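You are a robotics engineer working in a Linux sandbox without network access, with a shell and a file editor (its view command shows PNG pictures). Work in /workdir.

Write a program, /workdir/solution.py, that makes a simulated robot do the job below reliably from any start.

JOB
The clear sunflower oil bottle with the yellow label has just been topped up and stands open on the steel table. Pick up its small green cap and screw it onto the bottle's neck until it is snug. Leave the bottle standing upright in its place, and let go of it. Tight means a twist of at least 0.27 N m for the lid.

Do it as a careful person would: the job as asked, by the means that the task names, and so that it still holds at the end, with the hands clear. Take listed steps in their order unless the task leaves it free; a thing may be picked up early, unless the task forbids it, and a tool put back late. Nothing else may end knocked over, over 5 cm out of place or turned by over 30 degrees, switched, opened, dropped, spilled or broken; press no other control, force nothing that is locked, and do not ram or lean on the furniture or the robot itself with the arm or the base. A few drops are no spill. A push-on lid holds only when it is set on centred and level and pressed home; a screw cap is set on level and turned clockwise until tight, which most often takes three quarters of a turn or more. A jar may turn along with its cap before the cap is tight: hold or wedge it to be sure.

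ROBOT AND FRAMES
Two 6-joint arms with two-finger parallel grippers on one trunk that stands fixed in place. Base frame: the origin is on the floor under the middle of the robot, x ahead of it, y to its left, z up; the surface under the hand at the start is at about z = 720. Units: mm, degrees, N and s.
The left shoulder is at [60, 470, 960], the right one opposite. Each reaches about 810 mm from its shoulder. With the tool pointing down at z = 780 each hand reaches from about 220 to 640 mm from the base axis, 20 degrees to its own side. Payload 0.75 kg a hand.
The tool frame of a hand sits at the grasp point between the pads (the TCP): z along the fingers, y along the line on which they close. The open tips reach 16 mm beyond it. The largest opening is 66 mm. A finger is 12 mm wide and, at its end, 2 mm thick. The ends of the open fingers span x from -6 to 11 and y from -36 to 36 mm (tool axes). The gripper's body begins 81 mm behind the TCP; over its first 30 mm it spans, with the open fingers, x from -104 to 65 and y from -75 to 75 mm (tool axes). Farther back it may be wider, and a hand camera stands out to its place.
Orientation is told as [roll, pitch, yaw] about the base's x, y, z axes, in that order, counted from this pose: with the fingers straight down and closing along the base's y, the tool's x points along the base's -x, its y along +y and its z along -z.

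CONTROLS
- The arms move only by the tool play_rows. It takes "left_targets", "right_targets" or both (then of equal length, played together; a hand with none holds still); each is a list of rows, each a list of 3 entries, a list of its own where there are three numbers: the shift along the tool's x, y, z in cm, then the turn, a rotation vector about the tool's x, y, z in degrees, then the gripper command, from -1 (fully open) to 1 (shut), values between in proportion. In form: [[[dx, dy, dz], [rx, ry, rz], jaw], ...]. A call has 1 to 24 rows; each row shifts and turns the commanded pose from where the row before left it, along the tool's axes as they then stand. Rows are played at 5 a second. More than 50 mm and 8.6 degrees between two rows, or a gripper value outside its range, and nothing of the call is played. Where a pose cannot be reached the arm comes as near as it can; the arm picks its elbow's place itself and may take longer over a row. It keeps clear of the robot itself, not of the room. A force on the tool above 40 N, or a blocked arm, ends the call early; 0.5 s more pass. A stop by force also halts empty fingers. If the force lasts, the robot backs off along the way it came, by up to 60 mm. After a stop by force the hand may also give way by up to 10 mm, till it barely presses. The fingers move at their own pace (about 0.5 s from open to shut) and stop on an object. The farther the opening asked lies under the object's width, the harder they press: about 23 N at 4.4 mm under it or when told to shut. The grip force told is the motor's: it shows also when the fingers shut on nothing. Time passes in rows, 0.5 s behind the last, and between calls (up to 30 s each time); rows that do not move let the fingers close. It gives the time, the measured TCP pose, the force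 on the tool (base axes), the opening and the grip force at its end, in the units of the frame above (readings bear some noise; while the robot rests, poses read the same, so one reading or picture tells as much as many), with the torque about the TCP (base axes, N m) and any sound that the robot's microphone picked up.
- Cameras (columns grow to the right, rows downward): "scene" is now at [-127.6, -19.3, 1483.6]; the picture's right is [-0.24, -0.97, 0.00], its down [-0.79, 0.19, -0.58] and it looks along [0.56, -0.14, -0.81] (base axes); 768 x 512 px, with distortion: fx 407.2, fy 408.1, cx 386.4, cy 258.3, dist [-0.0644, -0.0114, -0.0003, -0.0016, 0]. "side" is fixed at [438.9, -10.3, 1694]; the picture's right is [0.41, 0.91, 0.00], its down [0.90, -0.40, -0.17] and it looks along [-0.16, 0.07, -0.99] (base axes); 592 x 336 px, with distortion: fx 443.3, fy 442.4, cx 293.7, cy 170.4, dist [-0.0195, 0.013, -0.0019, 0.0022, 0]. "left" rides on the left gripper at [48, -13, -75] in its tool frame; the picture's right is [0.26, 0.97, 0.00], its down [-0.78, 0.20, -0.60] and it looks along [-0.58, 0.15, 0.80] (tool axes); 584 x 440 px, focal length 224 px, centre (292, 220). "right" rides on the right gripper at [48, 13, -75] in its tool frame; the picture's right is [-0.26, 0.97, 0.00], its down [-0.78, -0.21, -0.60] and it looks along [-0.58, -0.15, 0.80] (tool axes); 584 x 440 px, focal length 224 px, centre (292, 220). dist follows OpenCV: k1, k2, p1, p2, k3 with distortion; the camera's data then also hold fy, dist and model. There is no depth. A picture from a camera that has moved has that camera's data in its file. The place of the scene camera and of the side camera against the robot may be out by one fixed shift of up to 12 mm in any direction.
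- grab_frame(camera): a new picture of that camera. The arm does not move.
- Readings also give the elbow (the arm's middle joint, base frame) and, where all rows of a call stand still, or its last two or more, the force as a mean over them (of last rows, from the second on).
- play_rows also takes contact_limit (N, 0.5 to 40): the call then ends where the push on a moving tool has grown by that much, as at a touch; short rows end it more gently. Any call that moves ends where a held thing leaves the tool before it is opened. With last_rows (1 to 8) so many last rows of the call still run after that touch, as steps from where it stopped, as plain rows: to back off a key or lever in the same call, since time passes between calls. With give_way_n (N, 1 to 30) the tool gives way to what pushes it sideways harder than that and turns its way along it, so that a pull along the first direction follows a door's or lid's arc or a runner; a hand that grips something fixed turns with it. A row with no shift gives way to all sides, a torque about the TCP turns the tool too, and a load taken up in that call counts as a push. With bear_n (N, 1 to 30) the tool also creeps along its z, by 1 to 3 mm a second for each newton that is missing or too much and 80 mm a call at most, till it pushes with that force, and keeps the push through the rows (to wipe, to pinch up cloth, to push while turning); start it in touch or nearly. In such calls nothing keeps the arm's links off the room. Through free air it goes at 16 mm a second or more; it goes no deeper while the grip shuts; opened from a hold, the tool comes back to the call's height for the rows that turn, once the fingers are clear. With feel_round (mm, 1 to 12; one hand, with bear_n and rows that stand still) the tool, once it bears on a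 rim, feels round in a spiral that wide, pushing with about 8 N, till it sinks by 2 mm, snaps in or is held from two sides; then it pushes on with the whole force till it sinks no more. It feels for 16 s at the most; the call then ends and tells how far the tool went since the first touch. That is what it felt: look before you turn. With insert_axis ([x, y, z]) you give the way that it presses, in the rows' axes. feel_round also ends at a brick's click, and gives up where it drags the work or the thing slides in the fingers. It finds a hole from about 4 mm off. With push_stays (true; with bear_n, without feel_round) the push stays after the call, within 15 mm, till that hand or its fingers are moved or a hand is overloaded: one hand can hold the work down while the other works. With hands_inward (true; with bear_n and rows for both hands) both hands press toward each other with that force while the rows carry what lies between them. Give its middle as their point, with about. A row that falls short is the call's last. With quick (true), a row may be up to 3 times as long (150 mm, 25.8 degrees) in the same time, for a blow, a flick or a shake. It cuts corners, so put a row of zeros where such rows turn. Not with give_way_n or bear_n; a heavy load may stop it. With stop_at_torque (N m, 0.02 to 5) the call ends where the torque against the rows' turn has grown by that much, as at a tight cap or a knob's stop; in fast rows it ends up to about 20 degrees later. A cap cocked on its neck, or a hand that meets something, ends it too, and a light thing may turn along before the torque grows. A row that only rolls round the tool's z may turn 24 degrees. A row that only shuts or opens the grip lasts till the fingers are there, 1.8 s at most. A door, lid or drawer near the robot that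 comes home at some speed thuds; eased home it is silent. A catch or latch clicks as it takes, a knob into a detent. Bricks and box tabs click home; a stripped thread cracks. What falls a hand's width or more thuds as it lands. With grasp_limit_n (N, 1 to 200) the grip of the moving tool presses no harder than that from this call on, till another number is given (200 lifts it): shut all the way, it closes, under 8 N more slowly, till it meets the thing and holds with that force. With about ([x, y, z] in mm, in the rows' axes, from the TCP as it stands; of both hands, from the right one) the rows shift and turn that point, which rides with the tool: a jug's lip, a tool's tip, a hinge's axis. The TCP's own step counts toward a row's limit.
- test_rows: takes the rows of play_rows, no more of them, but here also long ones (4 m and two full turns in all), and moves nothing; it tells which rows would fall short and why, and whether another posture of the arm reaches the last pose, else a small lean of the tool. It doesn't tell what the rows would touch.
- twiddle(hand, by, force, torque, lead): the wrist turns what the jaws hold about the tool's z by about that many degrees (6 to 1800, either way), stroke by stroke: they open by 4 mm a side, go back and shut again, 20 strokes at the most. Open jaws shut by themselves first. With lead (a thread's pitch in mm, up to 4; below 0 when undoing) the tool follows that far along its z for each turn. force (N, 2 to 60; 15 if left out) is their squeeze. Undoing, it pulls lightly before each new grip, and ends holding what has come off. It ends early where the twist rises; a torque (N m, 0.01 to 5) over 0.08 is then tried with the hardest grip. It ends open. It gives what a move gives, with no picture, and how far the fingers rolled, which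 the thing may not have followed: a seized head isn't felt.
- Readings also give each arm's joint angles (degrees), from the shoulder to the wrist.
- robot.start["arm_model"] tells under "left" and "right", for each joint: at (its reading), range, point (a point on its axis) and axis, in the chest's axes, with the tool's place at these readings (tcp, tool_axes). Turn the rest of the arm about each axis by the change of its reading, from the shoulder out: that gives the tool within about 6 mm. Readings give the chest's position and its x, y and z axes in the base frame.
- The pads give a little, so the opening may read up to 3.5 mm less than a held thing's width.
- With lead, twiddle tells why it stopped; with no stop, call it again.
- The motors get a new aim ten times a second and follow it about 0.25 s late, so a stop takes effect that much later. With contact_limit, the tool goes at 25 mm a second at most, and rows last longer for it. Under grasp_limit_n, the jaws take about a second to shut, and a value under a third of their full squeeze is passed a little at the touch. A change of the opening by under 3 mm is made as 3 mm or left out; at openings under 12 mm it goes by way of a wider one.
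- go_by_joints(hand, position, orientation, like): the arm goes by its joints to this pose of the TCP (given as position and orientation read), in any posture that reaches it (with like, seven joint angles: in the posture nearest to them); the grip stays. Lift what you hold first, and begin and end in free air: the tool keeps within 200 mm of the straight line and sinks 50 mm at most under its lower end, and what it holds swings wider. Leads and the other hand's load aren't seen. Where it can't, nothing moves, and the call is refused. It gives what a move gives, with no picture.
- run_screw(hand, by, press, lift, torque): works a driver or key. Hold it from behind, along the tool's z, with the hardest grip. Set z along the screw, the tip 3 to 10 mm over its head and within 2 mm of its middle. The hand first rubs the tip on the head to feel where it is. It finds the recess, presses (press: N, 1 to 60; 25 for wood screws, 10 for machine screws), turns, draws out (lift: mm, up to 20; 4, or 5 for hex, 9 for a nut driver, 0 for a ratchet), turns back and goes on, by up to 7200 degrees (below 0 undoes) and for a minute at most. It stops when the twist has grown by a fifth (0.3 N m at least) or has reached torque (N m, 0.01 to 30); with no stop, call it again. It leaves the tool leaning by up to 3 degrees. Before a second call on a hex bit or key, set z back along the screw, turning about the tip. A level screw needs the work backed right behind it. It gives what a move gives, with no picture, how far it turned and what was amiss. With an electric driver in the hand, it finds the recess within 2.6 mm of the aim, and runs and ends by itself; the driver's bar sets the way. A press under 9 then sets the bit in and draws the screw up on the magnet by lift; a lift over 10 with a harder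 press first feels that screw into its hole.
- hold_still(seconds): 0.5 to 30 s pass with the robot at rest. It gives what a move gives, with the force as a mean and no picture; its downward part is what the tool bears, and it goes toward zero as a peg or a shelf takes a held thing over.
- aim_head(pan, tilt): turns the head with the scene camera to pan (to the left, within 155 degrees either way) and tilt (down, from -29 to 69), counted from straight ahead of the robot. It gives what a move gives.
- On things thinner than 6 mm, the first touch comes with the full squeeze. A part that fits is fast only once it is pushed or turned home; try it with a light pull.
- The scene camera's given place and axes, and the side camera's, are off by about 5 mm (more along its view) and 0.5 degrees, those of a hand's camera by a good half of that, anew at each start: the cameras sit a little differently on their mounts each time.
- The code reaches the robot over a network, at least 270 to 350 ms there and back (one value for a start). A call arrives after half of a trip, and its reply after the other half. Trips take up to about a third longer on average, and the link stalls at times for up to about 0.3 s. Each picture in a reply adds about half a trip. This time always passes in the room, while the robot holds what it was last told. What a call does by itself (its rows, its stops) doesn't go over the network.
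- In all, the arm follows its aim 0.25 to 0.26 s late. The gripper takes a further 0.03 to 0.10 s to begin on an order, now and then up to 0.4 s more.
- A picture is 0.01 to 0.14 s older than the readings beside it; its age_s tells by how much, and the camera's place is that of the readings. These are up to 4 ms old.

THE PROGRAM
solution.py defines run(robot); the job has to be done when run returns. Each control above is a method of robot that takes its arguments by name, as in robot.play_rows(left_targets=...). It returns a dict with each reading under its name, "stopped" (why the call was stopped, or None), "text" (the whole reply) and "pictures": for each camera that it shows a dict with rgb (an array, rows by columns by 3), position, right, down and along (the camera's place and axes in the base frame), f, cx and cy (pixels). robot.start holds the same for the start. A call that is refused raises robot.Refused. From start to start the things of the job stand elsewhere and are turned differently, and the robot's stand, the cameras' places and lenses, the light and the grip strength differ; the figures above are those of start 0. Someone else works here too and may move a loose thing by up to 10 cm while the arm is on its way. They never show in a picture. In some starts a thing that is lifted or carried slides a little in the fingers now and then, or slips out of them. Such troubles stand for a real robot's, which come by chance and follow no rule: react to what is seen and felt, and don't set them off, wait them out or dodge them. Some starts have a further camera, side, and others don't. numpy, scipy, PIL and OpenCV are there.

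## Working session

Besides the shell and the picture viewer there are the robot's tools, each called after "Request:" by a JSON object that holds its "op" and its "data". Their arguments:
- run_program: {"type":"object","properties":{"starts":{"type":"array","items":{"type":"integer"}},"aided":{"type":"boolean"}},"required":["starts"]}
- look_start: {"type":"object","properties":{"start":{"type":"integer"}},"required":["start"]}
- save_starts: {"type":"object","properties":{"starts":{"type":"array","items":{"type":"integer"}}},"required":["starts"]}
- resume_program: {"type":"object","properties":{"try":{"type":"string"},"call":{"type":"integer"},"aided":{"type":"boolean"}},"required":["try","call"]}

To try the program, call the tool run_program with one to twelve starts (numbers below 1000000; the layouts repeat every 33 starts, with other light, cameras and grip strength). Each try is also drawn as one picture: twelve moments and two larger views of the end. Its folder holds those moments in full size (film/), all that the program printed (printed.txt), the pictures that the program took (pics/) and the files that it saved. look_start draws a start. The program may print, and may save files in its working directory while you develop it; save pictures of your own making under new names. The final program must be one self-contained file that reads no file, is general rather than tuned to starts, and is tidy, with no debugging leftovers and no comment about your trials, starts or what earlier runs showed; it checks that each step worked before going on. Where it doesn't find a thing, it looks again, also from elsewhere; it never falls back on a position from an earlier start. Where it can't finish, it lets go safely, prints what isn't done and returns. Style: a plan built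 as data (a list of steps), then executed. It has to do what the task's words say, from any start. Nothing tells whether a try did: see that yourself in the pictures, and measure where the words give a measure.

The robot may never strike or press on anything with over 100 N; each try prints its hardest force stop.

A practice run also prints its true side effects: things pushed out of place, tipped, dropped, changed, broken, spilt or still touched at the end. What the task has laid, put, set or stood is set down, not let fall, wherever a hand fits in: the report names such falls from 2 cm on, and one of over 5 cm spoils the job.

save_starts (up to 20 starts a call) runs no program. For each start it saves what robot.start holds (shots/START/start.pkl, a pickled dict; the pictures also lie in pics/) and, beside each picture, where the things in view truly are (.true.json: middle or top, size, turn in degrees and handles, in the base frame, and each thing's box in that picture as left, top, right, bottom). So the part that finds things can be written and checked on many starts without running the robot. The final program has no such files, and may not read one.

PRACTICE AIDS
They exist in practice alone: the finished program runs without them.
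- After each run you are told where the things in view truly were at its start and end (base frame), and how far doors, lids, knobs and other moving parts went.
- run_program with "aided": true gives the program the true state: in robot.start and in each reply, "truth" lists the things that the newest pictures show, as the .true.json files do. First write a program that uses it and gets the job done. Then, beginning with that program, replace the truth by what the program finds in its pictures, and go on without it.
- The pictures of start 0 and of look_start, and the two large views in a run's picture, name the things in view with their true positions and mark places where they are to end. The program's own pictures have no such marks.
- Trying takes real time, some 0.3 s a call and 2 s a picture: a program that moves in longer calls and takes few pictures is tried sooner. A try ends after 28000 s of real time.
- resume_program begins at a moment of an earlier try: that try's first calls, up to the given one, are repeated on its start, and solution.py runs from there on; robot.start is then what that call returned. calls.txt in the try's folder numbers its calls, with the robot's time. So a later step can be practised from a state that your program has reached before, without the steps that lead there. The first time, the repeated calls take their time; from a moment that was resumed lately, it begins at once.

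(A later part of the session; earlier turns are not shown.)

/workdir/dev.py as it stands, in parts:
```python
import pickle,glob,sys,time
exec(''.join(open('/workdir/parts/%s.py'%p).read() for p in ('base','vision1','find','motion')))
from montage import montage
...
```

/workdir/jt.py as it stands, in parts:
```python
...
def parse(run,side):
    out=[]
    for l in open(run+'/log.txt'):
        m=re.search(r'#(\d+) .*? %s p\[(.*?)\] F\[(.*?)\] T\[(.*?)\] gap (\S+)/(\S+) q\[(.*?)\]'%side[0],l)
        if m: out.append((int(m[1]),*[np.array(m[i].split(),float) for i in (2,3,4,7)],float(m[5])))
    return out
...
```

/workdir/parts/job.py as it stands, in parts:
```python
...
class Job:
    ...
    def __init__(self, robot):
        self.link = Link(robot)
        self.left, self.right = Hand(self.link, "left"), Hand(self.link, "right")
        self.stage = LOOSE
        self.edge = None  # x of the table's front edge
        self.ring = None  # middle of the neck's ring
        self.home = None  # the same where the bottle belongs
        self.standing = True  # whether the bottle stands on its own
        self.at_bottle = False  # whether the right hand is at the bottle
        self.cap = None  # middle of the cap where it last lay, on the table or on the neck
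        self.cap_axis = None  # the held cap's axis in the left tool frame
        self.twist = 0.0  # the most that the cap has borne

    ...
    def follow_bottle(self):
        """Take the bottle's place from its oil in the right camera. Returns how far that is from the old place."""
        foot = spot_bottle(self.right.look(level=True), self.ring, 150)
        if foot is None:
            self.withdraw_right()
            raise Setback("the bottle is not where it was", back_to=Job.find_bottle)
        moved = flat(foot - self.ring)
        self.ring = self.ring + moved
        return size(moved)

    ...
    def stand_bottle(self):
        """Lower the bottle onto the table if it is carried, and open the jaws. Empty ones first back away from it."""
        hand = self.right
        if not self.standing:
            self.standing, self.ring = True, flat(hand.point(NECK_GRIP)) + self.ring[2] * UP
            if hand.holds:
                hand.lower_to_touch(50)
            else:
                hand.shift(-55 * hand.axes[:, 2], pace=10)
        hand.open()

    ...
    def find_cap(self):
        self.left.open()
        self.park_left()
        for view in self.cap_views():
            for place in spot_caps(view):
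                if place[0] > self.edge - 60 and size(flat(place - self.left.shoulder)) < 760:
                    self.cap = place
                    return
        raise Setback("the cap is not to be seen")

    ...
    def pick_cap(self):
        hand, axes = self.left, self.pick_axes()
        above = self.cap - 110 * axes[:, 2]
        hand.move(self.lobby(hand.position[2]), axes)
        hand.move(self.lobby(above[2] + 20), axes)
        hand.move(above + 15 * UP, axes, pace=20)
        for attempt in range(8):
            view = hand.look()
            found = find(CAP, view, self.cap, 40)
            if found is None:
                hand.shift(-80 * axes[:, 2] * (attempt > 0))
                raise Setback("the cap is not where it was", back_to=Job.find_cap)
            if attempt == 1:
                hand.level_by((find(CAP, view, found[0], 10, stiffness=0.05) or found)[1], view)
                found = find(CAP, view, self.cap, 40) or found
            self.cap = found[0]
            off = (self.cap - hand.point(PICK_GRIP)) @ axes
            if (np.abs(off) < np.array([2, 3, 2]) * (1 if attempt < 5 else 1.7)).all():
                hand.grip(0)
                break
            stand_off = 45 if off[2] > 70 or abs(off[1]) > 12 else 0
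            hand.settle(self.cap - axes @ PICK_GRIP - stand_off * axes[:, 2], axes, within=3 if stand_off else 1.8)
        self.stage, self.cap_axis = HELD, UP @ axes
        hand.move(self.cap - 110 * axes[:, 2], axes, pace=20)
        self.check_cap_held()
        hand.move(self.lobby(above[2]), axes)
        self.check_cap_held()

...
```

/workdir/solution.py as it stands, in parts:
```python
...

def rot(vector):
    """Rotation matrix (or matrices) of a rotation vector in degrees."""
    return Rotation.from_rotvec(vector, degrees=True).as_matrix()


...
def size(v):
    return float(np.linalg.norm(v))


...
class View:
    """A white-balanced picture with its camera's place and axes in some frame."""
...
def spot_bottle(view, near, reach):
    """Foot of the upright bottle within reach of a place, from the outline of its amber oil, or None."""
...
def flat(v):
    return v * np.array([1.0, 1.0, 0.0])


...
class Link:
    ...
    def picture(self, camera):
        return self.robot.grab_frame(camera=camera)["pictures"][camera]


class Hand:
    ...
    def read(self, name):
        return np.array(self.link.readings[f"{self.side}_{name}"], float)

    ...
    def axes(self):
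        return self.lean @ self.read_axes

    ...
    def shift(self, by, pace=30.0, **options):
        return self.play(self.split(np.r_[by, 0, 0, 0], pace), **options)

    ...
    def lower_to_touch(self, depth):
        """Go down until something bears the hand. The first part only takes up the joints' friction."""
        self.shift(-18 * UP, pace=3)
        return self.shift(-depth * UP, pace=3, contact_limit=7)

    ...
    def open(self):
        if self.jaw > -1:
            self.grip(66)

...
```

```bash
cd /workdir && python - <<'EOF'
s=open('parts/job.py').read()
def rep(a,b):
    global s
    assert s.count(a)==1,(s.count(a),a)
    s=s.replace(a,b)
rep('''                hand.lower_to_touch(50)
            else:
                hand.shift(-55 * hand.axes[:, 2], pace=10)
''','''                hand.lower_to_touch(50)
        if hand.gap < 15:
            hand.shift(-55 * hand.axes[:, 2], pace=10)
''')
rep('''"""Take the bottle's place from its oil in the right camera. Returns how far that is from the old place."""''',
    '''"""Take the bottle's place from its oil, as the right hand or else the head sees it. Returns the change."""''')
rep('''self.ring, 150)
        if foot is None:
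''','''self.ring, 150)
        if foot is None:
            foot = spot_bottle(View(self.link.picture("scene")), self.ring, 150)
        if foot is None:
''')
rep('''        self.cap_axis = None ''','''        self.blanks = []  # places where the left hand has looked for the cap in vain
        self.cap_axis = None ''')
rep('''                if place[0] > self.edge - 60 and size(flat(place - self.left.shoulder)) < 760:
''','''                in_reach = place[0] > self.edge - 60 and size(flat(place - self.left.shoulder)) < 760
                if in_reach and sum(size(place - blank) < 30 for blank in self.blanks) < 2:
''')
rep('''                hand.shift(-80 * axes[:, 2] * (attempt > 0))
''','''                self.blanks.append(self.cap)
                hand.shift(-80 * axes[:, 2] * (attempt > 0))
''')
open('parts/job.py','w').write(s)
EOF
cat > final.py <<'EOF'
import re
P=lambda n:open('/workdir/parts/%s.py'%n).read().strip('\n')+'\n'
doc='''"""Screw the green cap onto the open oil bottle.

The head camera finds the bottle and the cap; the hand cameras guide every grip and the setting on of the cap.
Lengths are in millimetres and angles in degrees, in the base frame unless said otherwise.
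"""
'''
base=P('base'); i=base.index('def rot(')
def section(t): return '\n\n# ---- %s ----\n\n'%t
text=(doc+base[:i].rstrip('\n')+'\n'+section('Geometry')+base[i:]+section('Pictures')+P('vision1')
      +section('The bottle and the cap in pictures')+P('find')+section('The arms')+P('motion')+section('The job')+P('job'))
text=''.join(l for l in text.splitlines(True) if not re.match(r'\s*(log\(|tag\(|find\.score)',l))
open('/workdir/solution.py','w').write(text)
EOF
python final.py && python -m py_compile solution.py && wc -l solution.py && awk 'length>120{print FILENAME": "FNR}' solution.py; grep -nE "log\(|tag\(|truth|open\(['\"]" solution.py; python -m pyflakes solution.py 2>&1 | head; python - <<'EOF'
import ast,re
src=open('/workdir/solution.py').read(); t=ast.parse(src)
names=[n.name for n in ast.walk(t) if isinstance(n,(ast.FunctionDef,ast.ClassDef))]+[x.id for n in t.body if isinstance(n,ast.Assign) for y in n.targets for x in ast.walk(y) if isinstance(x,ast.Name)]
print('used once:',[n for n in names if len(re.findall(r'\b%s\b'%n,src))<2])
EOF
sed -n '/# ---- The job/,$p' solution.py
```

```text
1059 solution.py
127:    shade = np.log(gaussian_filter(view.grey, 0.6) + 25)
348:    shade = np.log(sample(view.grey, view.project(points)) + 10)
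python3.13: No module named pyflakes
used once: []
# ---- The job ----

SNUG = 0.6  # N m as read at the wrist, which includes the wrist's own friction
LEAST_TWIST = 0.43  # N m as read: what must be reached where a grip slips before SNUG
ROLL_LIMIT = 163.0
MOST_SETBACKS = 10
RIM = 27.5  # height of the cap's middle over the ring when it rests on the neck's rim
HOVER = 36.0  # the same, while it is being centred
PRESS = 20.0  # how far the right hand's command lies below the neck while the cap is tightened
SKIM = 10.0  # height at which the bottle is carried
MOST_PULL = 20.0  # N as read while lifting, which includes the joints' friction
STIFFNESS = 0.5  # N for each millimetre that the right hand trails its command

WORKPLACE = np.array([450.0, 0, TABLE])  # middle of the part of the table that the hands reach
PARK = {"left": (np.array([310.0, 340, 1120]), downward(-25)), "right": (np.array([310.0, -340, 1120]), downward(0))}
SIDE_POSTURE = [70, 20, 0, 120, 35, -60, 160]
NECK_GRIP = np.array([10.5, 0, 7])  # where the ring lies in the right tool frame
PICK_GRIP = np.array([2.5, 0, 10.5])  # where the cap's middle lies in the left tool frame, to carry it
SCREW_GRIP = np.array([0.5, 0, 12.5])  # the same, to turn it
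GRIPPER_BODY = np.array([[x, y, z] for x in (-104, -20, 65) for y in (-75, 0, 75) for z in (-81, -111)]
                        + [[x, y, z] for x in (-50, 50) for y in (-50, 50) for z in (-20, -160, -220)], float)

LOOSE, HELD, ON_NECK, TIGHT, CHECKED, FINISHED = range(6)  # how far the cap has got


class Job:
    """The right hand holds the bottle by its neck, the left one handles the cap.

    The left hand can point straight down over the neck only near its own shoulder, so the right
    hand stands the bottle there for the capping and puts it back afterwards."""

    def __init__(self, robot):
        self.link = Link(robot)
        self.left, self.right = Hand(self.link, "left"), Hand(self.link, "right")
        self.stage = LOOSE
        self.edge = None  # x of the table's front edge
        self.ring = None  # middle of the neck's ring
        self.home = None  # the same where the bottle belongs
        self.standing = True  # whether the bottle stands on its own
        self.at_bottle = False  # whether the right hand is at the bottle
        self.cap = None  # middle of the cap where it last lay, on the table or on the neck
        self.blanks = []  # places where the left hand has looked for the cap in vain
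        self.cap_axis = None  # the held cap's axis in the left tool frame
        self.twist = 0.0  # the most that the cap has borne

    # Looking

    def clear_the_view(self):
        for hand in (self.left, self.right):
            hand.move(*PARK[hand.side], pace=45)

    def scene_views(self):
        """Views of the table from the head, first straight ahead and then to the sides."""
        for pan, tilt in ((0, 52), (-15, 46), (15, 58)):
            self.link.call("aim_head", pan=pan, tilt=tilt)
            yield View(self.link.picture("scene"))
        if "side" in self.link.robot.start["pictures"]:
            yield View(self.link.picture("side"))

    def find_bottle(self):
        for view in self.scene_views():
            foot = spot_bottle(view, WORKPLACE, 450)
            if foot is not None:
                self.ring = foot + RING_HEIGHT * UP
                self.edge = self.edge or spot_table_edge(view, foot[0]) or foot[0] - 45
                return
        raise Setback("the bottle is not to be seen", back_to=Job.clear_the_view)

    def see_neck(self, near, reach, level=True):
        """Middle of the ring as the right camera sees it, or None."""
        for _ in range(2):
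            found = find(RING if self.stage < ON_NECK else CLOSURE, self.right.look(level), near, reach)
            if found:
                return found[0]
        return None

    def follow_bottle(self):
        """Take the bottle's place from its oil, as the right hand or else the head sees it. Returns the change."""
        foot = spot_bottle(self.right.look(level=True), self.ring, 150)
        if foot is None:
            foot = spot_bottle(View(self.link.picture("scene")), self.ring, 150)
        if foot is None:
            self.withdraw_right()
            raise Setback("the bottle is not where it was", back_to=Job.find_bottle)
        moved = flat(foot - self.ring)
        self.ring = self.ring + moved
        return size(moved)

    def locate_neck(self):
        """Update the ring's place. Returns whether the ring itself was seen, and not only the oil."""
        ring = self.see_neck(self.ring, 40)
        if ring is None:
            self.follow_bottle()
        else:
            self.ring = ring
        return ring is not None

    # The bottle

    def neck_axes(self, ring):
        return sideways(bearing_of(ring - self.right.shoulder) - 20)

    def reach_for_bottle(self):
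        hand, axes = self.right, self.neck_axes(self.ring)
        hand.swing_to(self.ring - 100 * axes[:, 2] + 135 * UP, axes, SIDE_POSTURE)
        self.at_bottle = True
        for height in (65, 10):
            for _ in range(3):
                if self.follow_bottle() < 35:
                    break
                axes = self.neck_axes(self.ring)
                hand.move(flat(self.ring - 100 * axes[:, 2]) + hand.position[2] * UP, axes)
            hand.move(self.ring - 90 * axes[:, 2] + height * UP, axes)

    def hold_bottle(self):
        """Centre the open jaws on the neck of the standing bottle and shut them, unless they hold it already."""
        hand = self.right
        if self.standing and hand.holds:
            return
        self.stand_bottle()
        for attempt in range(8):
            seen = self.locate_neck()
            axes = self.neck_axes(self.ring)
            off = (self.ring - hand.point(NECK_GRIP)) @ axes
            if seen and (np.abs(off) < np.array([1.5, 2, 2.5]) * (1 if attempt < 4 else 2)).all():
                hand.grip(0)
                break
            stand_off = 45 * (not seen or off[2] > 60 or abs(off[1]) > 12)
            if stand_off and off[2] < 35:
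                hand.shift(-45 * hand.axes[:, 2])
            hand.settle(self.ring - axes @ NECK_GRIP - stand_off * axes[:, 2], axes, within=3 if stand_off else 1.5)
        if not hand.holds:
            raise Setback("the right hand has not got the bottle's neck")
        if self.home is None:
            self.home = self.ring

    def stand_bottle(self):
        """Lower the bottle onto the table if it is carried, and open the jaws. Empty ones first back away from it."""
        hand = self.right
        if not self.standing:
            self.standing, self.ring = True, flat(hand.point(NECK_GRIP)) + self.ring[2] * UP
            if hand.holds:
                hand.lower_to_touch(50)
        if hand.gap < 15:
            hand.shift(-55 * hand.axes[:, 2], pace=10)
        hand.open()

    def move_bottle(self, spot, within):
        """Stand the bottle at a spot and leave the jaws around its neck. If it slides, it is taken anew."""
        slack = 1.0
        for _ in range(14):
            if self.standing and size(flat(spot - self.ring)) < slack * within:
                return
            self.hold_bottle()
            if self.skim_bottle(spot):
                slack = min(slack + 0.5, 2.5)
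            self.stand_bottle()
            self.locate_neck()
        raise Setback("the bottle does not get to its spot")

    def skim_bottle(self, spot):
        """Carry the bottle just over the table, as long as it stays put in the fingers. Returns whether it got there.

        The full bottle is all that the arm can lift: far from the shoulder the table keeps a little of its weight."""
        hand, rest, in_hand = self.right, self.ring[2], NECK_GRIP
        self.standing = False
        hand.shift(30 * UP, pace=10)
        sag = self.neck_axes(self.ring).T @ hand.axes
        for _ in range(30):
            ring = self.see_neck(hand.point(in_hand), 40, level=False)
            if ring is not None:
                in_hand = (ring - hand.position) @ hand.axes
            if not hand.holds or in_hand[0] < 0 or not -4 < in_hand[2] < 14:
                break
            ring, spare = hand.point(in_hand), (MOST_PULL - hand.pull) / STIFFNESS
            way, rise = flat(spot - ring), min(rest + SKIM - ring[2], spare)
            if size(way) < 4:
                return True
            step = way * min(1, 40 / size(way)) * (rise < 8)
            axes = self.neck_axes(ring + step) @ sag
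            hand.move(ring + step + rise * UP - axes @ in_hand, axes, pace=10)
        return False

    def put_bottle_back(self):
        if self.at_bottle and self.home is not None:
            self.stand_bottle()
            self.move_bottle(self.home, within=8)

    def withdraw_right(self):
        hand = self.right
        if self.at_bottle:
            self.stand_bottle()
            hand.shift(-80 * hand.axes[:, 2] + 25 * UP, pace=15)
            hand.shift((TABLE + 400 - hand.position[2]) * UP)
            self.at_bottle = False

    def check_bottle(self):
        """Make sure from afar that the capped bottle still stands upright where it was left."""
        ring = self.see_neck(self.ring, 30)
        if ring is None:
            raise Setback("the capped bottle is not to be seen in its place", back_to=Job.find_bottle)

    # The cap on the table

    def lobby(self, height):
        """A place for the left hand to wait, over the free front of the table."""
        return np.array([self.edge + 110, 300, height])

    def park_left(self):
        hand = self.left
        if hand.position[2] < TABLE + 340:
            hand.move(self.lobby(hand.position[2]), hand.axes)
        hand.move(*PARK["left"])

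    def cap_views(self):
        yield from self.scene_views()
        for position, bearing in (([310, 200, 1100], -60), ([330, 300, 1100], 0), ([310, 200, 1100], -130)):
            self.left.move(np.array(position, float), downward(bearing, 10))
            yield self.left.look()

    def find_cap(self):
        self.left.open()
        self.park_left()
        for view in self.cap_views():
            for place in spot_caps(view):
                in_reach = place[0] > self.edge - 60 and size(flat(place - self.left.shoulder)) < 760
                if in_reach and sum(size(place - blank) < 30 for blank in self.blanks) < 2:
                    self.cap = place
                    return
        raise Setback("the cap is not to be seen")

    def pick_axes(self):
        """Fingers down, or leaning outward as far as the arm needs to reach the cap."""
        way = flat(self.cap - self.left.shoulder)
        return downward(bearing_of(way), np.degrees(np.arcsin(np.clip((size(way) - 550) / 200, 0, 0.75))))

    def room_for_pick(self, ring):
        """Least gap that the left hand keeps to the bottle and the right hand on its way to the cap."""
        axes = self.pick_axes()
        above = self.cap - 110 * axes[:, 2]
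        way = np.r_[np.linspace(self.lobby(above[2]), above, 8), [self.cap]]
        body = (way[:, None] + GRIPPER_BODY @ axes.T).reshape(-1, 3)
        back = -self.neck_axes(ring)[:, 2]
        return min(np.linalg.norm(flat(body - ring - distance * back), axis=1).min() - radius
                   for distance, radius in ((0, 52), (120, 80), (220, 60)))

    def make_room(self):
        """Stand the bottle aside if it is in the way of the left hand."""
        if self.standing and self.room_for_pick(self.ring) > 25:
            return
        spots = [np.array([x, y, self.ring[2]]) for x in np.arange(max(self.edge + 70, 300), self.edge + 250, 20)
                 for y in np.arange(-260, 100, 20)]
        for spot in sorted(spots, key=lambda s: size(s - self.ring)):
            if 390 < size(flat(spot - self.right.shoulder)) < 690 and self.room_for_pick(spot) > 40:
                self.park_left()
                self.move_bottle(spot, within=12)
                return
        raise Setback("there is no room to reach the cap", back_to=Job.find_cap)

    def pick_cap(self):
        hand, axes = self.left, self.pick_axes()
        above = self.cap - 110 * axes[:, 2]
        hand.move(self.lobby(hand.position[2]), axes)
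        hand.move(self.lobby(above[2] + 20), axes)
        hand.move(above + 15 * UP, axes, pace=20)
        for attempt in range(8):
            view = hand.look()
            found = find(CAP, view, self.cap, 40)
            if found is None:
                self.blanks.append(self.cap)
                hand.shift(-80 * axes[:, 2] * (attempt > 0))
                raise Setback("the cap is not where it was", back_to=Job.find_cap)
            if attempt == 1:
                hand.level_by((find(CAP, view, found[0], 10, stiffness=0.05) or found)[1], view)
                found = find(CAP, view, self.cap, 40) or found
            self.cap = found[0]
            off = (self.cap - hand.point(PICK_GRIP)) @ axes
            if (np.abs(off) < np.array([2, 3, 2]) * (1 if attempt < 5 else 1.7)).all():
                hand.grip(0)
                break
            stand_off = 45 if off[2] > 70 or abs(off[1]) > 12 else 0
            hand.settle(self.cap - axes @ PICK_GRIP - stand_off * axes[:, 2], axes, within=3 if stand_off else 1.8)
        self.stage, self.cap_axis = HELD, UP @ axes
        hand.move(self.cap - 110 * axes[:, 2], axes, pace=20)
        self.check_cap_held()
        hand.move(self.lobby(above[2]), axes)
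        self.check_cap_held()

    def check_cap_held(self):
        if not self.left.holds:
            self.stage = LOOSE
            raise Setback("the cap is not in the left hand", back_to=Job.find_cap)

    # Capping

    def bring_bottle(self):
        """Stand the bottle where the left hand can point straight down onto its neck, and hold it there."""
        shoulder = self.left.shoulder
        x = max(self.edge + 65, 300)
        y = shoulder[1] - np.sqrt(max(480 ** 2 - (x - shoulder[0]) ** 2, 0))
        self.move_bottle(np.array([x, y, self.ring[2]]), within=15)
        self.hold_bottle()

    def bring_cap(self):
        """Hold the cap level over the neck, with the fingers to either side of the right camera's view."""
        hand, height = self.left, TABLE + RING_HEIGHT
        axes = downward(bearing_of(-self.right.axes[:, 2]))
        axes = rot(swing(axes @ self.cap_axis, UP)) @ axes
        for position, turn in ((self.lobby(height + 100), hand.axes), (flat(self.ring) + (height + 100) * UP, axes)):
            self.check_cap_held()
            hand.move(position, turn)
        self.check_cap_held()
        hand.settle(flat(self.ring) + (height + 46) * UP - axes @ PICK_GRIP, axes, within=3)

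    def set_cap_on(self):
        """Centre and level the cap by the right camera and lower it, till it has slipped over the thread."""
        hand, centre, axis, lowered = self.left, self.ring + 46 * UP, UP, False
        aim = 0.8 * unit(flat(hand.shoulder - self.ring))  # the hand strays outward on its way down
        for attempt in range(30):
            view = self.right.look()
            self.check_cap_held()
            self.ring = (find(RING, view, self.ring, 10) or [self.ring])[0]
            found = find(CAP, view, centre, 45, axis, stiffness=0.15, beside_ring=self.ring)
            (centre, axis), before = found or (centre, UP), hand.position
            off = centre - self.ring
            close = found is not None and off[2] < 42 and size(flat(off)) < 8
            turn = swing(axis, UP) * close
            if close and off[2] < SEATED + 3 and size(turn) < 5:
                self.stage = ON_NECK
                hand.shift(6 * UP)
                return
            if found is None:
                hand.shift((HOVER + 2 + 3 * (attempt % 3) - off[2]) * UP, pace=2)
                lowered = False
            elif close and off[2] < RIM - 3 and size(turn) < 4:
                hand.shift((SEATED - 1 - off[2]) * UP, pace=1.5)
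            elif close and not lowered and size(flat(off) - aim) < min(1 + 0.06 * attempt, 2) and size(turn) < 2.5:
                hand.shift((RIM - 7 - off[2]) * UP, pace=1.5)
                lowered = True
            else:
                if lowered:
                    aim = np.clip(aim - 0.4 * flat(off), -2, 2)
                axes = rot(turn) @ hand.axes
                hand.settle(hand.point(PICK_GRIP) - off + aim + HOVER * UP - axes @ PICK_GRIP, axes, within=1.0)
                axis, lowered = UP, False
            centre = centre + hand.position - before
        raise Setback("the cap does not go onto the neck")

    def let_go_of_cap(self):
        """Open the left hand and lift it off the cap."""
        hand = self.left
        if hand.jaw > -1:
            hand.open()
            self.cap = hand.point(SCREW_GRIP)
            hand.shift(25 * UP)

    def grip_cap(self):
        """Wind the open left hand back, centre it upright on the cap and shut it."""
        hand = self.left
        self.let_go_of_cap()
        hand.move(self.cap + 30 * UP, hand.upright)
        hand.roll(-ROLL_LIMIT - hand.roll_angle)
        for attempt in range(7):
            found = find(CLOSURE, hand.look(level=attempt < 2), self.cap - SEATED * UP, 25)
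            if found is None:
                hand.shift(10 * UP)
                continue
            self.cap = found[0] + SEATED * UP
            off = np.r_[(self.cap - hand.point(SCREW_GRIP)) @ hand.upright, size(swing(hand.axes[:, 2], -UP))]
            if (np.abs(off) < np.array([2, 2.5, 2.5, 2]) * (1 if attempt < 4 else 1.5)).all():
                hand.grip(0)
                break
            place = self.cap - hand.upright @ SCREW_GRIP + 16 * UP * (size(off[:2]) > 9)
            hand.settle(place, hand.upright, within=1.8)
        if not hand.holds:
            raise Setback("the left hand has not got the cap on the neck")

    def screw_cap(self):
        hand = self.left
        self.hold_bottle()
        for _ in range(2):
            self.grip_cap()
            hand.shift(-3 * UP)
            while hand.roll_angle < ROLL_LIMIT - 24 and hand.holds:
                stopped = hand.roll(min(160, ROLL_LIMIT - 18 - hand.roll_angle), pace=7, stop_at_torque=0.15)
                if (stopped or hand.twist > 0.18) and self.tighten():
                    self.stage = TIGHT
                    return
        raise Setback("the cap does not get tight")

    def tighten(self):
        """Turn on in small steps, each read at rest, till the twist is snug or grows no more.

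        Both hands bear down meanwhile, so that the table helps to keep the bottle from turning.
        Returns whether the cap bore the twist that makes it tight."""
        hand, twists = self.left, []
        self.right.shift(-PRESS * UP, pace=5)
        hand.shift(-4 * UP, pace=2)
        for step in range(14):
            hand.roll(2)
            twists.append(hand.twist)
            if twists[-1] > SNUG or step - np.argmax(twists) > 4 or hand.roll_angle > ROLL_LIMIT:
                break
        hand.roll(-1.5)
        hand.shift(6 * UP)
        self.right.shift(PRESS * UP, pace=5)
        self.twist = max(twists)
        return self.twist > LEAST_TWIST

    def check_seat(self):
        """Make sure that the cap sits level and right down at the ring."""
        for _ in range(3):
            self.left.shift(15 * UP)
            found = find(CAP, self.right.look(), self.ring + SEATED * UP, 15, stiffness=0.15, beside_ring=self.ring)
            if found and found[0][2] - self.ring[2] < SEATED + 0.3 and size(swing(found[1], UP)) < 3.5:
                self.stage = CHECKED
                return
        self.stage = ON_NECK
        raise Setback("the cap does not sit right down on the neck", back_to=Job.screw_cap)

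    def withdraw_left(self):
        hand = self.left
        hand.shift(max(TABLE + 360 - hand.position[2], 0) * UP, pace=15)
        hand.roll(-hand.roll_angle)
        self.park_left()

    def lay_cap_down(self):
        """Stand a cap that is still in the hand on the free front of the table."""
        hand = self.left
        if self.stage == HELD and hand.holds:
            hand.shift(max(TABLE + 350 - hand.position[2], 0) * UP, pace=15)
            hand.move(self.lobby(hand.position[2]), hand.axes)
            hand.move(self.lobby(TABLE + 60), hand.axes, pace=20)
            hand.lower_to_touch(50)
            self.stage = LOOSE


# Each step: its name, what it does, and the cap's stage from which on it is no longer needed.
PLAN = [
    ("move the hands out of the view", Job.clear_the_view, FINISHED),
    ("find the bottle", Job.find_bottle, FINISHED),
    ("reach for the bottle", Job.reach_for_bottle, FINISHED),
    ("take the bottle by its neck", Job.hold_bottle, FINISHED),
    ("find the cap", Job.find_cap, HELD),
    ("make room to reach the cap", Job.make_room, HELD),
    ("pick up the cap", Job.pick_cap, HELD),
    ("stand the bottle between the hands", Job.bring_bottle, ON_NECK),
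    ("bring the cap over the neck", Job.bring_cap, ON_NECK),
    ("set the cap on the neck", Job.set_cap_on, ON_NECK),
    ("screw the cap tight", Job.screw_cap, TIGHT),
    ("let go of the cap", Job.let_go_of_cap, CHECKED),
    ("check the cap's seat", Job.check_seat, CHECKED),
    ("take the left hand away", Job.withdraw_left, FINISHED),
    ("put the bottle back in its place", Job.put_bottle_back, FINISHED),
    ("let go of the bottle", Job.withdraw_right, FINISHED),
    ("check that the bottle stands in its place", Job.check_bottle, FINISHED),
]

# What is done instead of the rest of the plan when the job has to be given up.
WIND_UP = [
    ("lay the cap down", Job.lay_cap_down),
    ("let go of the cap", Job.let_go_of_cap),
    ("take the left hand away", Job.withdraw_left),
    ("put the bottle back in its place", Job.put_bottle_back),
    ("let go of the bottle", Job.withdraw_right),
]


def wind_up(job, undone):
    """Set down what is held, take the hands away and tell which steps of the plan are not done."""
    for name, action in WIND_UP:
        try:
            action(job)
            undone = [step for step in undone if step != name]
        except Setback as setback:
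            print(f"{name}: {setback}")
    print("Not done: " + "; ".join(undone))


def run(robot):
    job, actions = Job(robot), [action for _, action, _ in PLAN]
    index, setbacks = 0, 0
    while index < len(PLAN):
        name, action, until = PLAN[index]
        try:
            if job.stage < until:
                action(job)
            index += 1
        except Setback as setback:
            print(f"{name}: {setback}")
            index, setbacks = actions.index(setback.back_to or action), setbacks + 1
            if setbacks > MOST_SETBACKS:
                return wind_up(job, [name for name, _, until in PLAN[index:] if job.stage < until])
    print(f"Done: the cap took {job.twist:.2f} N m.")
```

```bash
cd /workdir && python final.py && wc -l solution.py && python -m py_compile solution.py && cat solution.py | head -400
```

```text
1059 solution.py
"""Screw the green cap onto the open oil bottle.

The head camera finds the bottle and the cap; the hand cameras guide every grip and the setting on of the cap.
Lengths are in millimetres and angles in degrees, in the base frame unless said otherwise.
"""
import warnings

import cv2
import numpy as np
from scipy.ndimage import gaussian_filter, map_coordinates
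from scipy.optimize import least_squares
from scipy.spatial.transform import Rotation

warnings.filterwarnings("ignore", message="Gimbal lock")

UP = np.array([0.0, 0.0, 1.0])
FINGERS_DOWN = np.diag([-1.0, 1.0, -1.0])


# ---- Geometry ----

def rot(vector):
    """Rotation matrix (or matrices) of a rotation vector in degrees."""
    return Rotation.from_rotvec(vector, degrees=True).as_matrix()


def rotvec(matrix):
    return Rotation.from_matrix(matrix).as_rotvec(degrees=True)


def unit(v):
    return v / np.linalg.norm(v, axis=-1, keepdims=True)


def size(v):
    return float(np.linalg.norm(v))


def swing(a, b):
    """Rotation vector of the least turn that takes direction a to direction b."""
    axis = np.cross(a, b)
    return axis / max(size(axis), 1e-9) * np.degrees(np.arctan2(size(axis), a @ b))


def grid(reach, step, dims):
    ticks = np.arange(-reach, reach + step / 2, step)
    return np.stack(np.meshgrid(*[ticks] * dims), -1).reshape(-1, dims)


# ---- Pictures ----

def sample(image, uv):
    """Values of an image at pixel coordinates, whose origin is the corner of the first pixel."""
    if image.ndim == 3:
        return np.stack([sample(image[..., i], uv) for i in range(3)], -1)
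    return map_coordinates(image, [uv[..., 1] - 0.5, uv[..., 0] - 0.5], order=1, mode="nearest")


class View:
    """A white-balanced picture with its camera's place and axes in some frame."""

    def __init__(self, picture, position=None, axes=None):
        rgb = picture["rgb"].astype(np.float32)
        light = rgb.mean(2)
        plain = (np.ptp(rgb, axis=2) < 0.25 * light) & (light > 50) & (rgb.max(2) < 245)
        cast = np.median(rgb[plain] / light[plain][:, None], axis=0) if plain.sum() > 500 else np.ones(3)
        self.rgb = (rgb / cast).astype(np.float32)
        self.grey = self.rgb.mean(2)
        red, green, blue = np.moveaxis(cv2.GaussianBlur(self.rgb, (0, 0), 0.7), 2, 0)
        self.green = (green - np.maximum(red, blue)) / (green + 20)
        self.amber = (red - blue) / (red + 30) * (red > 0.95 * green)
        self.position = np.array(picture["position"] if position is None else position, float)
        self.axes = np.array([picture[k] for k in ("right", "down", "along")]).T if axes is None else axes
        self.focal = np.array([picture["f"], picture.get("fy", picture["f"])])
        self.centre = np.array([picture["cx"], picture["cy"]])
        self.dist = np.array(picture.get("dist", np.zeros(5)), float)

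    def _distort(self, xy):
        if not self.dist.any():
            return xy
        k1, k2, p1, p2, k3 = self.dist
        x, y = xy[..., 0], xy[..., 1]
        r = np.minimum(x * x + y * y, 2.0)
        gain = 1 + r * (k1 + r * (k2 + r * k3))
        return np.stack([x * gain + 2 * p1 * x * y + p2 * (r + 2 * x * x),
                         y * gain + 2 * p2 * x * y + p1 * (r + 2 * y * y)], -1)

    def project(self, points):
        local = (points - self.position) @ self.axes
        return self._distort(local[..., :2] / np.maximum(local[..., 2:], 1.0)) * self.focal + self.centre

    def ray(self, uv):
        seen = (np.asarray(uv, float) - self.centre) / self.focal
        xy = seen
        for _ in range(8):
            xy = xy + seen - self._distort(xy)
        return np.concatenate([xy, np.ones_like(xy[..., :1])], -1) @ self.axes.T

    def inside(self, uv, margin=2):
        return ((uv > margin) & (uv < np.array(self.grey.shape[::-1]) - margin)).all(-1)


def finger_edges(half_gap):
    """Points on the outline of both fingertips and the outline's direction there, in the tool frame."""
    points, along = [], []
    for side in (-1, 1):
        for x in np.linspace(0.4, 5.8, 8):
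            points.append([x, side * half_gap, 16])
            along.append([1, 0, 0])
        for back in np.linspace(2, 26, 14):
            points.append([-1.6 - 0.358 * back, side * (half_gap + 0.097 * back), 16 - back])
            along.append([-0.358, 0.097 * side, -1])
        for back in np.linspace(2, 22, 12):
            points.append([8.2 + 0.178 * back, side * (half_gap + 2 + 0.519 * back), 16 - back])
            along.append([0.178, 0.519 * side, -1])
    return np.array(points), np.array(along, float)


def mount_shift(view, gap):
    """How far a hand camera (view in the tool frame) truly sits from its given place, or None."""
    points, along = finger_edges(gap / 2)
    uv = view.project(points)
    tangent = unit(view.project(points + 0.1 * along) - uv)
    normal = np.c_[tangent[:, 1], -tangent[:, 0]]
    flesh = np.c_[np.full(len(points), 2.0), np.sign(points[:, 1]) * (gap / 2 + 3), points[:, 2] - 3]
    normal *= np.sign(((uv - view.project(flesh)) * normal).sum(1))[:, None]
    shade = np.log(gaussian_filter(view.grey, 0.6) + 25)
    shifts = grid(10, 1.0, 3)
    tried = view.project(points - shifts[:, None])
    contrast = np.clip(sample(shade, tried + 2 * normal) - sample(shade, tried - 2 * normal), -0.5, 0.5)
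    shift = shifts[contrast.sum(1).argmax()]
    steps = np.arange(-3, 3.01, 0.25)
    for _ in range(3):
        uv = view.project(points - shift)
        profile = sample(view.grey, uv[:, None] + steps[:, None] * normal[:, None])
        rise = np.clip(np.diff(profile, axis=1), 0, None) ** 3
        edge = uv + normal * ((rise * (steps[1:] - 0.125)).sum(1) / (rise.sum(1) + 1e-6))[:, None]
        clear = profile[:, -3:].mean(1) > 1.5 * profile[:, :3].mean(1) + 5
        if clear.sum() < 30:
            return None
        fit = least_squares(lambda s: ((view.project(points - s) - edge) * normal).sum(1)[clear], shift,
                            loss="soft_l1", f_scale=0.3)
        shift = fit.x
    return shift if np.median(np.abs(fit.fun)) < 0.5 else None


def true_up(view):
    """The vertical, from the upright and level edges of the room in a view that looks across it, or None."""
    grey = (255 * np.clip(view.grey / 255, 0, 1) ** 0.7).astype(np.uint8)
    lines = cv2.createLineSegmentDetector(cv2.LSD_REFINE_STD).detect(grey)[0]
    if lines is None:
        return None
    ends = lines.reshape(-1, 2, 2) + 0.5
    length = np.linalg.norm(ends[:, 0] - ends[:, 1], axis=1)
    ends, length = ends[length > 14], length[length > 14]
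    rays = view.ray(ends) @ view.axes
    middle = rays.mean(1)

    def misses(turns):
        """Pixels by which each line's end misses the way to each of the three vanishing points."""
        directions = np.swapaxes(view.axes.T @ rot(turns), 1, 2)
        normal = np.cross(middle, directions[:, :, None])
        return (normal * rays[:, 0]).sum(-1) / np.hypot(normal[..., 0], normal[..., 1]) * view.focal[0]

    def best(turns, slack):
        spread = np.hypot(0.25, length / 2 * np.radians(slack))
        votes = np.sqrt(length) * np.exp(-0.5 * (np.abs(misses(turns)).min(1) / spread) ** 2)
        return turns[votes.sum(1).argmax()]

    turn = best(best(grid(10.5, 1.5, 3), 1.2) + grid(2, 0.5, 3), 0.5)
    weight = np.minimum(np.sqrt(length / 40), 1.5)
    for _ in range(3):
        miss = np.abs(misses([turn])[0])
        family = miss.argmin(0)
        used = np.flatnonzero(miss.min(0) < np.hypot(0.5, length / 2 * np.radians(0.8)))
        fit = least_squares(lambda t: np.r_[misses([t])[0][family[used], used] * weight[used], t / 40], turn,
                            loss="soft_l1", f_scale=0.2)
        turn = fit.x
    doubt = 0.2 * np.sqrt(np.diag(np.linalg.inv(fit.jac.T @ fit.jac)))[:2].max()
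    if doubt > 0.4 or length[used][family[used] == 2].sum() < 200:
        return None
    return rot(turn) @ UP


def green_patches(view, least, faint=0.09):
    """Masks of the green patches that have a strongly green core of at least so many pixels."""
    count, labels = cv2.connectedComponents((view.green > faint).astype(np.uint8), connectivity=4)
    core = np.bincount(labels[view.green > 0.2], minlength=count)
    return [labels == i for i in range(1, count) if core[i] >= least]


def outline(view, patch):
    """Sub-pixel points along the outline of a green patch."""
    contour = max(cv2.findContours(patch.astype(np.uint8), cv2.RETR_EXTERNAL, cv2.CHAIN_APPROX_NONE)[0], key=len)
    points = contour[:, 0] + 0.5
    smooth = gaussian_filter(points, (2, 0), mode="wrap")
    tangent = unit(np.roll(smooth, -1, 0) - np.roll(smooth, 1, 0) + 1e-6)
    normal = np.c_[-tangent[:, 1], tangent[:, 0]]
    steps = np.arange(-2.5, 3.51, 0.25)
    colours = sample(view.rgb, smooth[:, None] + steps[:, None] * normal[:, None])
    inner, outer = colours[:, :3].mean(1), colours[:, -3:].mean(1)
    change = inner - outer
    share = ((colours - outer[:, None]) * change[:, None]).sum(2) / ((change ** 2).sum(1)[:, None] + 1e-6)
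    edge = smooth + normal * (steps[0] - 0.125 + 0.25 * np.clip(share, 0, 1).sum(1))[:, None]
    return edge[view.inside(edge, 4)]


def circles(centre, axis, profile, count=72):
    """Points on the circles of a body of revolution, given as (radius, height) pairs."""
    first = unit(np.cross(axis, [0.36, 0.8, 0.48]))
    angle = np.linspace(0, 2 * np.pi, count, endpoint=False)[:, None]
    rim = np.cos(angle) * first + np.sin(angle) * np.cross(axis, first)
    return np.concatenate([centre + r * rim + h * axis for r, h in profile])


BEARINGS = np.c_[np.cos(np.radians(np.arange(0, 360, 3))), np.sin(np.radians(np.arange(0, 360, 3)))]


class Shape:
    """A convex body of revolution, as (radius, height) pairs about its middle, maybe with a hole in its top.

    `faint` is the least green that belongs to it, `fussy` how much green beyond its outline counts against a fit."""

    def __init__(self, profile, faint=0.09, fussy=0.5, hole=None):
        self.profile, self.faint, self.fussy, self.hole = profile, faint, fussy, hole
        self.radius = max(r for r, _ in profile)

    def width(self, view, centre):
        """About how many pixels wide the body shows."""
        return 2 * self.radius * view.focal[0] / size(centre - view.position)

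    def misses(self, view, edge, centre, axis):
        """Signed pixel distances of points from the outline; negative inside."""
        def beyond(profile):
            support = (view.project(circles(centre, axis, profile)) @ BEARINGS.T).max(0)
            return (edge @ BEARINGS.T - support).max(1)

        outer = beyond(self.profile)
        return outer if self.hole is None else np.maximum(outer, -beyond([self.hole]))

    def guess(self, view, edge, axis):
        """A first place for the body, from its width across the axis."""
        rays = unit(view.ray(edge))
        sight = unit(rays.mean(0))
        across = unit(np.cross(sight, axis) + 1e-3 * view.axes[:, 0])
        offsets = rays @ across
        half = np.ptp(offsets) / 2
        middle = unit(sight + across * (offsets.min() + half))
        return view.position + middle * self.radius / half

    def fit(self, view, edge, centre, axis, stiffness, scales):
        """Fit to outline points, some of which may belong to what hides the body.

        The axis stays as given unless a stiffness (pixels per degree) lets it lean.
        Returns the centre, the axis and the points' signed distances."""
        first = unit(np.cross(axis, [0.36, 0.8, 0.48]))
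        leans = np.array([first, np.cross(axis, first)])

        def pose(x):
            return centre + x[:3], axis if stiffness is None else rot(x[3:] @ leans) @ axis

        x = np.zeros(3 if stiffness is None else 5)
        for scale in scales:
            miss = self.misses(view, edge, *pose(x))
            weight = 1 / (1 + (miss / np.where(miss < 0, scale, 2 * scale)) ** 2)
            x = least_squares(lambda p: np.r_[weight * self.misses(view, edge, *pose(p)), p[:3] / 50,
                                              p[3:] * (stiffness or 0)], x, max_nfev=8).x
        return (*pose(x), self.misses(view, edge, *pose(x)))


# ---- The bottle and the cap in pictures ----

TABLE = 720.0
RING_HEIGHT = 252.0  # of the green tamper ring, over the bottle's foot
SEATED = 15.0  # height of the cap's middle over the ring once it is on the thread

CAP = Shape([(17.9, -9), (17.72, 6.57), (16.95, 8.27), (15.15, 9)])
RING = Shape([(17.9, -1.75), (17.9, 1.75)], faint=0.14, fussy=0.15, hole=(16.6, 1.75))
CLOSURE = Shape(RING.profile + [(r, h + SEATED) for r, h in CAP.profile])


def find(shape, view, near, reach, axis=UP, stiffness=None, beside_ring=None):
    """Centre and axis of the green shape that shows best within reach of a point, or None."""
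    edges = [outline(view, patch) for patch in green_patches(view, 12, shape.faint)]
    if beside_ring is not None:
        edges = [edge[RING.misses(view, edge, beside_ring, UP) > 3] for edge in edges]
    edges = [edge for edge in edges if len(edge) >= 15]
    leeway = np.array([reach, reach, min(reach, 45)])
    starts = [(near, (8.0, 3.0)), (near, (2.0,))]
    for edge in edges:
        guess = shape.guess(view, edge, axis)
        if (np.abs(guess - near) < leeway + 0.2 * size(guess - view.position)).all():
            starts.append((guess, (8.0, 3.0)))
    best, most = None, 1.0
    for start, coarse in starts:
        close = [e for e in edges if np.median(shape.misses(view, e, start, axis)) < 0.2 * shape.width(view, start)]
        for points in [np.concatenate(close), max(close, key=len)] if len(close) > 1 else close:
            centre, fitted_axis, miss = shape.fit(view, points, start, axis, stiffness, coarse + (1.2, 0.7, 0.7))
            score = ((np.abs(miss) < 0.8).sum() - shape.fussy * (miss > 3).sum()) / shape.width(view, centre)
            if score > most and (np.abs(centre - near) < leeway).all():
                best, most = (centre, fitted_axis), score
    return best


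def spot_bottle(view, near, reach):
    """Foot of the upright bottle within reach of a place, from the outline of its amber oil, or None."""
    places = grid(reach, 6, 2) + near[:2]
    feet = np.c_[places, np.full(len(places), TABLE)]
    feet = feet[view.inside(view.project(feet), 10)]
    if len(feet) == 0:
        return None
    away = unit((feet - view.position) * [1, 1, 0])[:, None]
    across = np.cross(UP, away)
    amber = np.clip(view.amber / 0.35, 0, 1)

    def share(places):
        far, side, high = np.array(places, float).T[:, :, None]
        return sample(amber, view.project(feet[:, None] + far * away + side * across + high * UP)).mean(1)

    surface = share([(a, b, 130) for a in (-25, 0, 25) for b in (-25, 0, 25)])
    base = share([(-33, b, h) for b in (-18, 0, 18) for h in (8, 18)])
    around = share([(0, b, h) for b in (-54, 54) for h in (30, 80, 130)]
                   + [(a, b, h) for a, h in ((-56, 0), (56, 140)) for b in (-15, 0, 15)])
    score = (surface + base) / 2 - around
    good = score > score.max() - 0.08
    return feet[good].mean(0) if score.max() > 0.55 and np.ptp(feet[good], axis=0).max() < 80 else None


def spot_caps(view):
    """Places on the table where a green patch of the cap's size shows, the likeliest first."""
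    found = []
    for patch in green_patches(view, 8, CAP.faint):
        ray = view.ray(np.argwhere(patch).mean(0)[::-1] + 0.5)
        if ray[2] > -0.2:
            continue
        centre = view.position + ray * (TABLE + 9 - view.position[2]) / ray[2]
        whole = cv2.contourArea(cv2.convexHull(view.project(circles(centre, UP, CAP.profile)).astype(np.float32)))
        share = patch.sum() / whole
        if 0.4 < share < 1.6:
            found.append((abs(share - 1), centre))
    return [centre for _, centre in sorted(found, key=lambda item: item[0])]


def spot_table_edge(view, before):
    """x of the table's front edge: the last long step from dark to steel short of x = before, or None."""
    xs, ys = np.arange(120.0, before, 3), np.arange(-250.0, 300, 10)
    points = np.stack(np.broadcast_arrays(xs[:, None], ys, TABLE), -1)
    shade = np.log(sample(view.grey, view.project(points)) + 10)
    step = np.median(shade[6:] - shade[:-6], axis=1)
    strong = np.flatnonzero(step > max(0.15, 0.5 * step.max(initial=0)))
    return float(xs[strong[-1]] + 3) if len(strong) else None


# ---- The arms ----

def sideways(bearing):
    """Tool axes with level fingers pointing along a bearing and the camera on top."""
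    return rot([0, 0, bearing]) @ np.array([[0.0, 0, 1], [0, -1, 0], [1, 0, 0]])


def downward(bearing, tilt=0.0):
    """Tool axes with the fingers down, leaning toward a bearing, and the camera looking that way."""
    return rot([0, 0, bearing]) @ rot([0, -tilt, 0]) @ FINGERS_DOWN


def bearing_of(v):
    return float(np.degrees(np.arctan2(v[1], v[0])))


def flat(v):
    return v * np.array([1.0, 1.0, 0.0])


class Setback(Exception):
    """A step did not work. The plan goes on from the step `back_to`, else with the same step again."""

    def __init__(self, message, back_to=None):
        super().__init__(message)
        self.back_to = back_to


class Link:
    """The robot and its newest readings."""

    def __init__(self, robot):
        self.robot, self.readings = robot, robot.start

    def call(self, control, **arguments):
        try:
            self.readings = getattr(self.robot, control)(**arguments)
        except self.robot.Refused as refusal:
            raise Setback(f"{control} was refused: {refusal}") from refusal
        return self.readings

    def picture(self, camera):
        return self.robot.grab_frame(camera=camera)["pictures"][camera]


class Hand:
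    """One arm with its gripper and camera. `lean` turns the axes as read into the true ones."""
```

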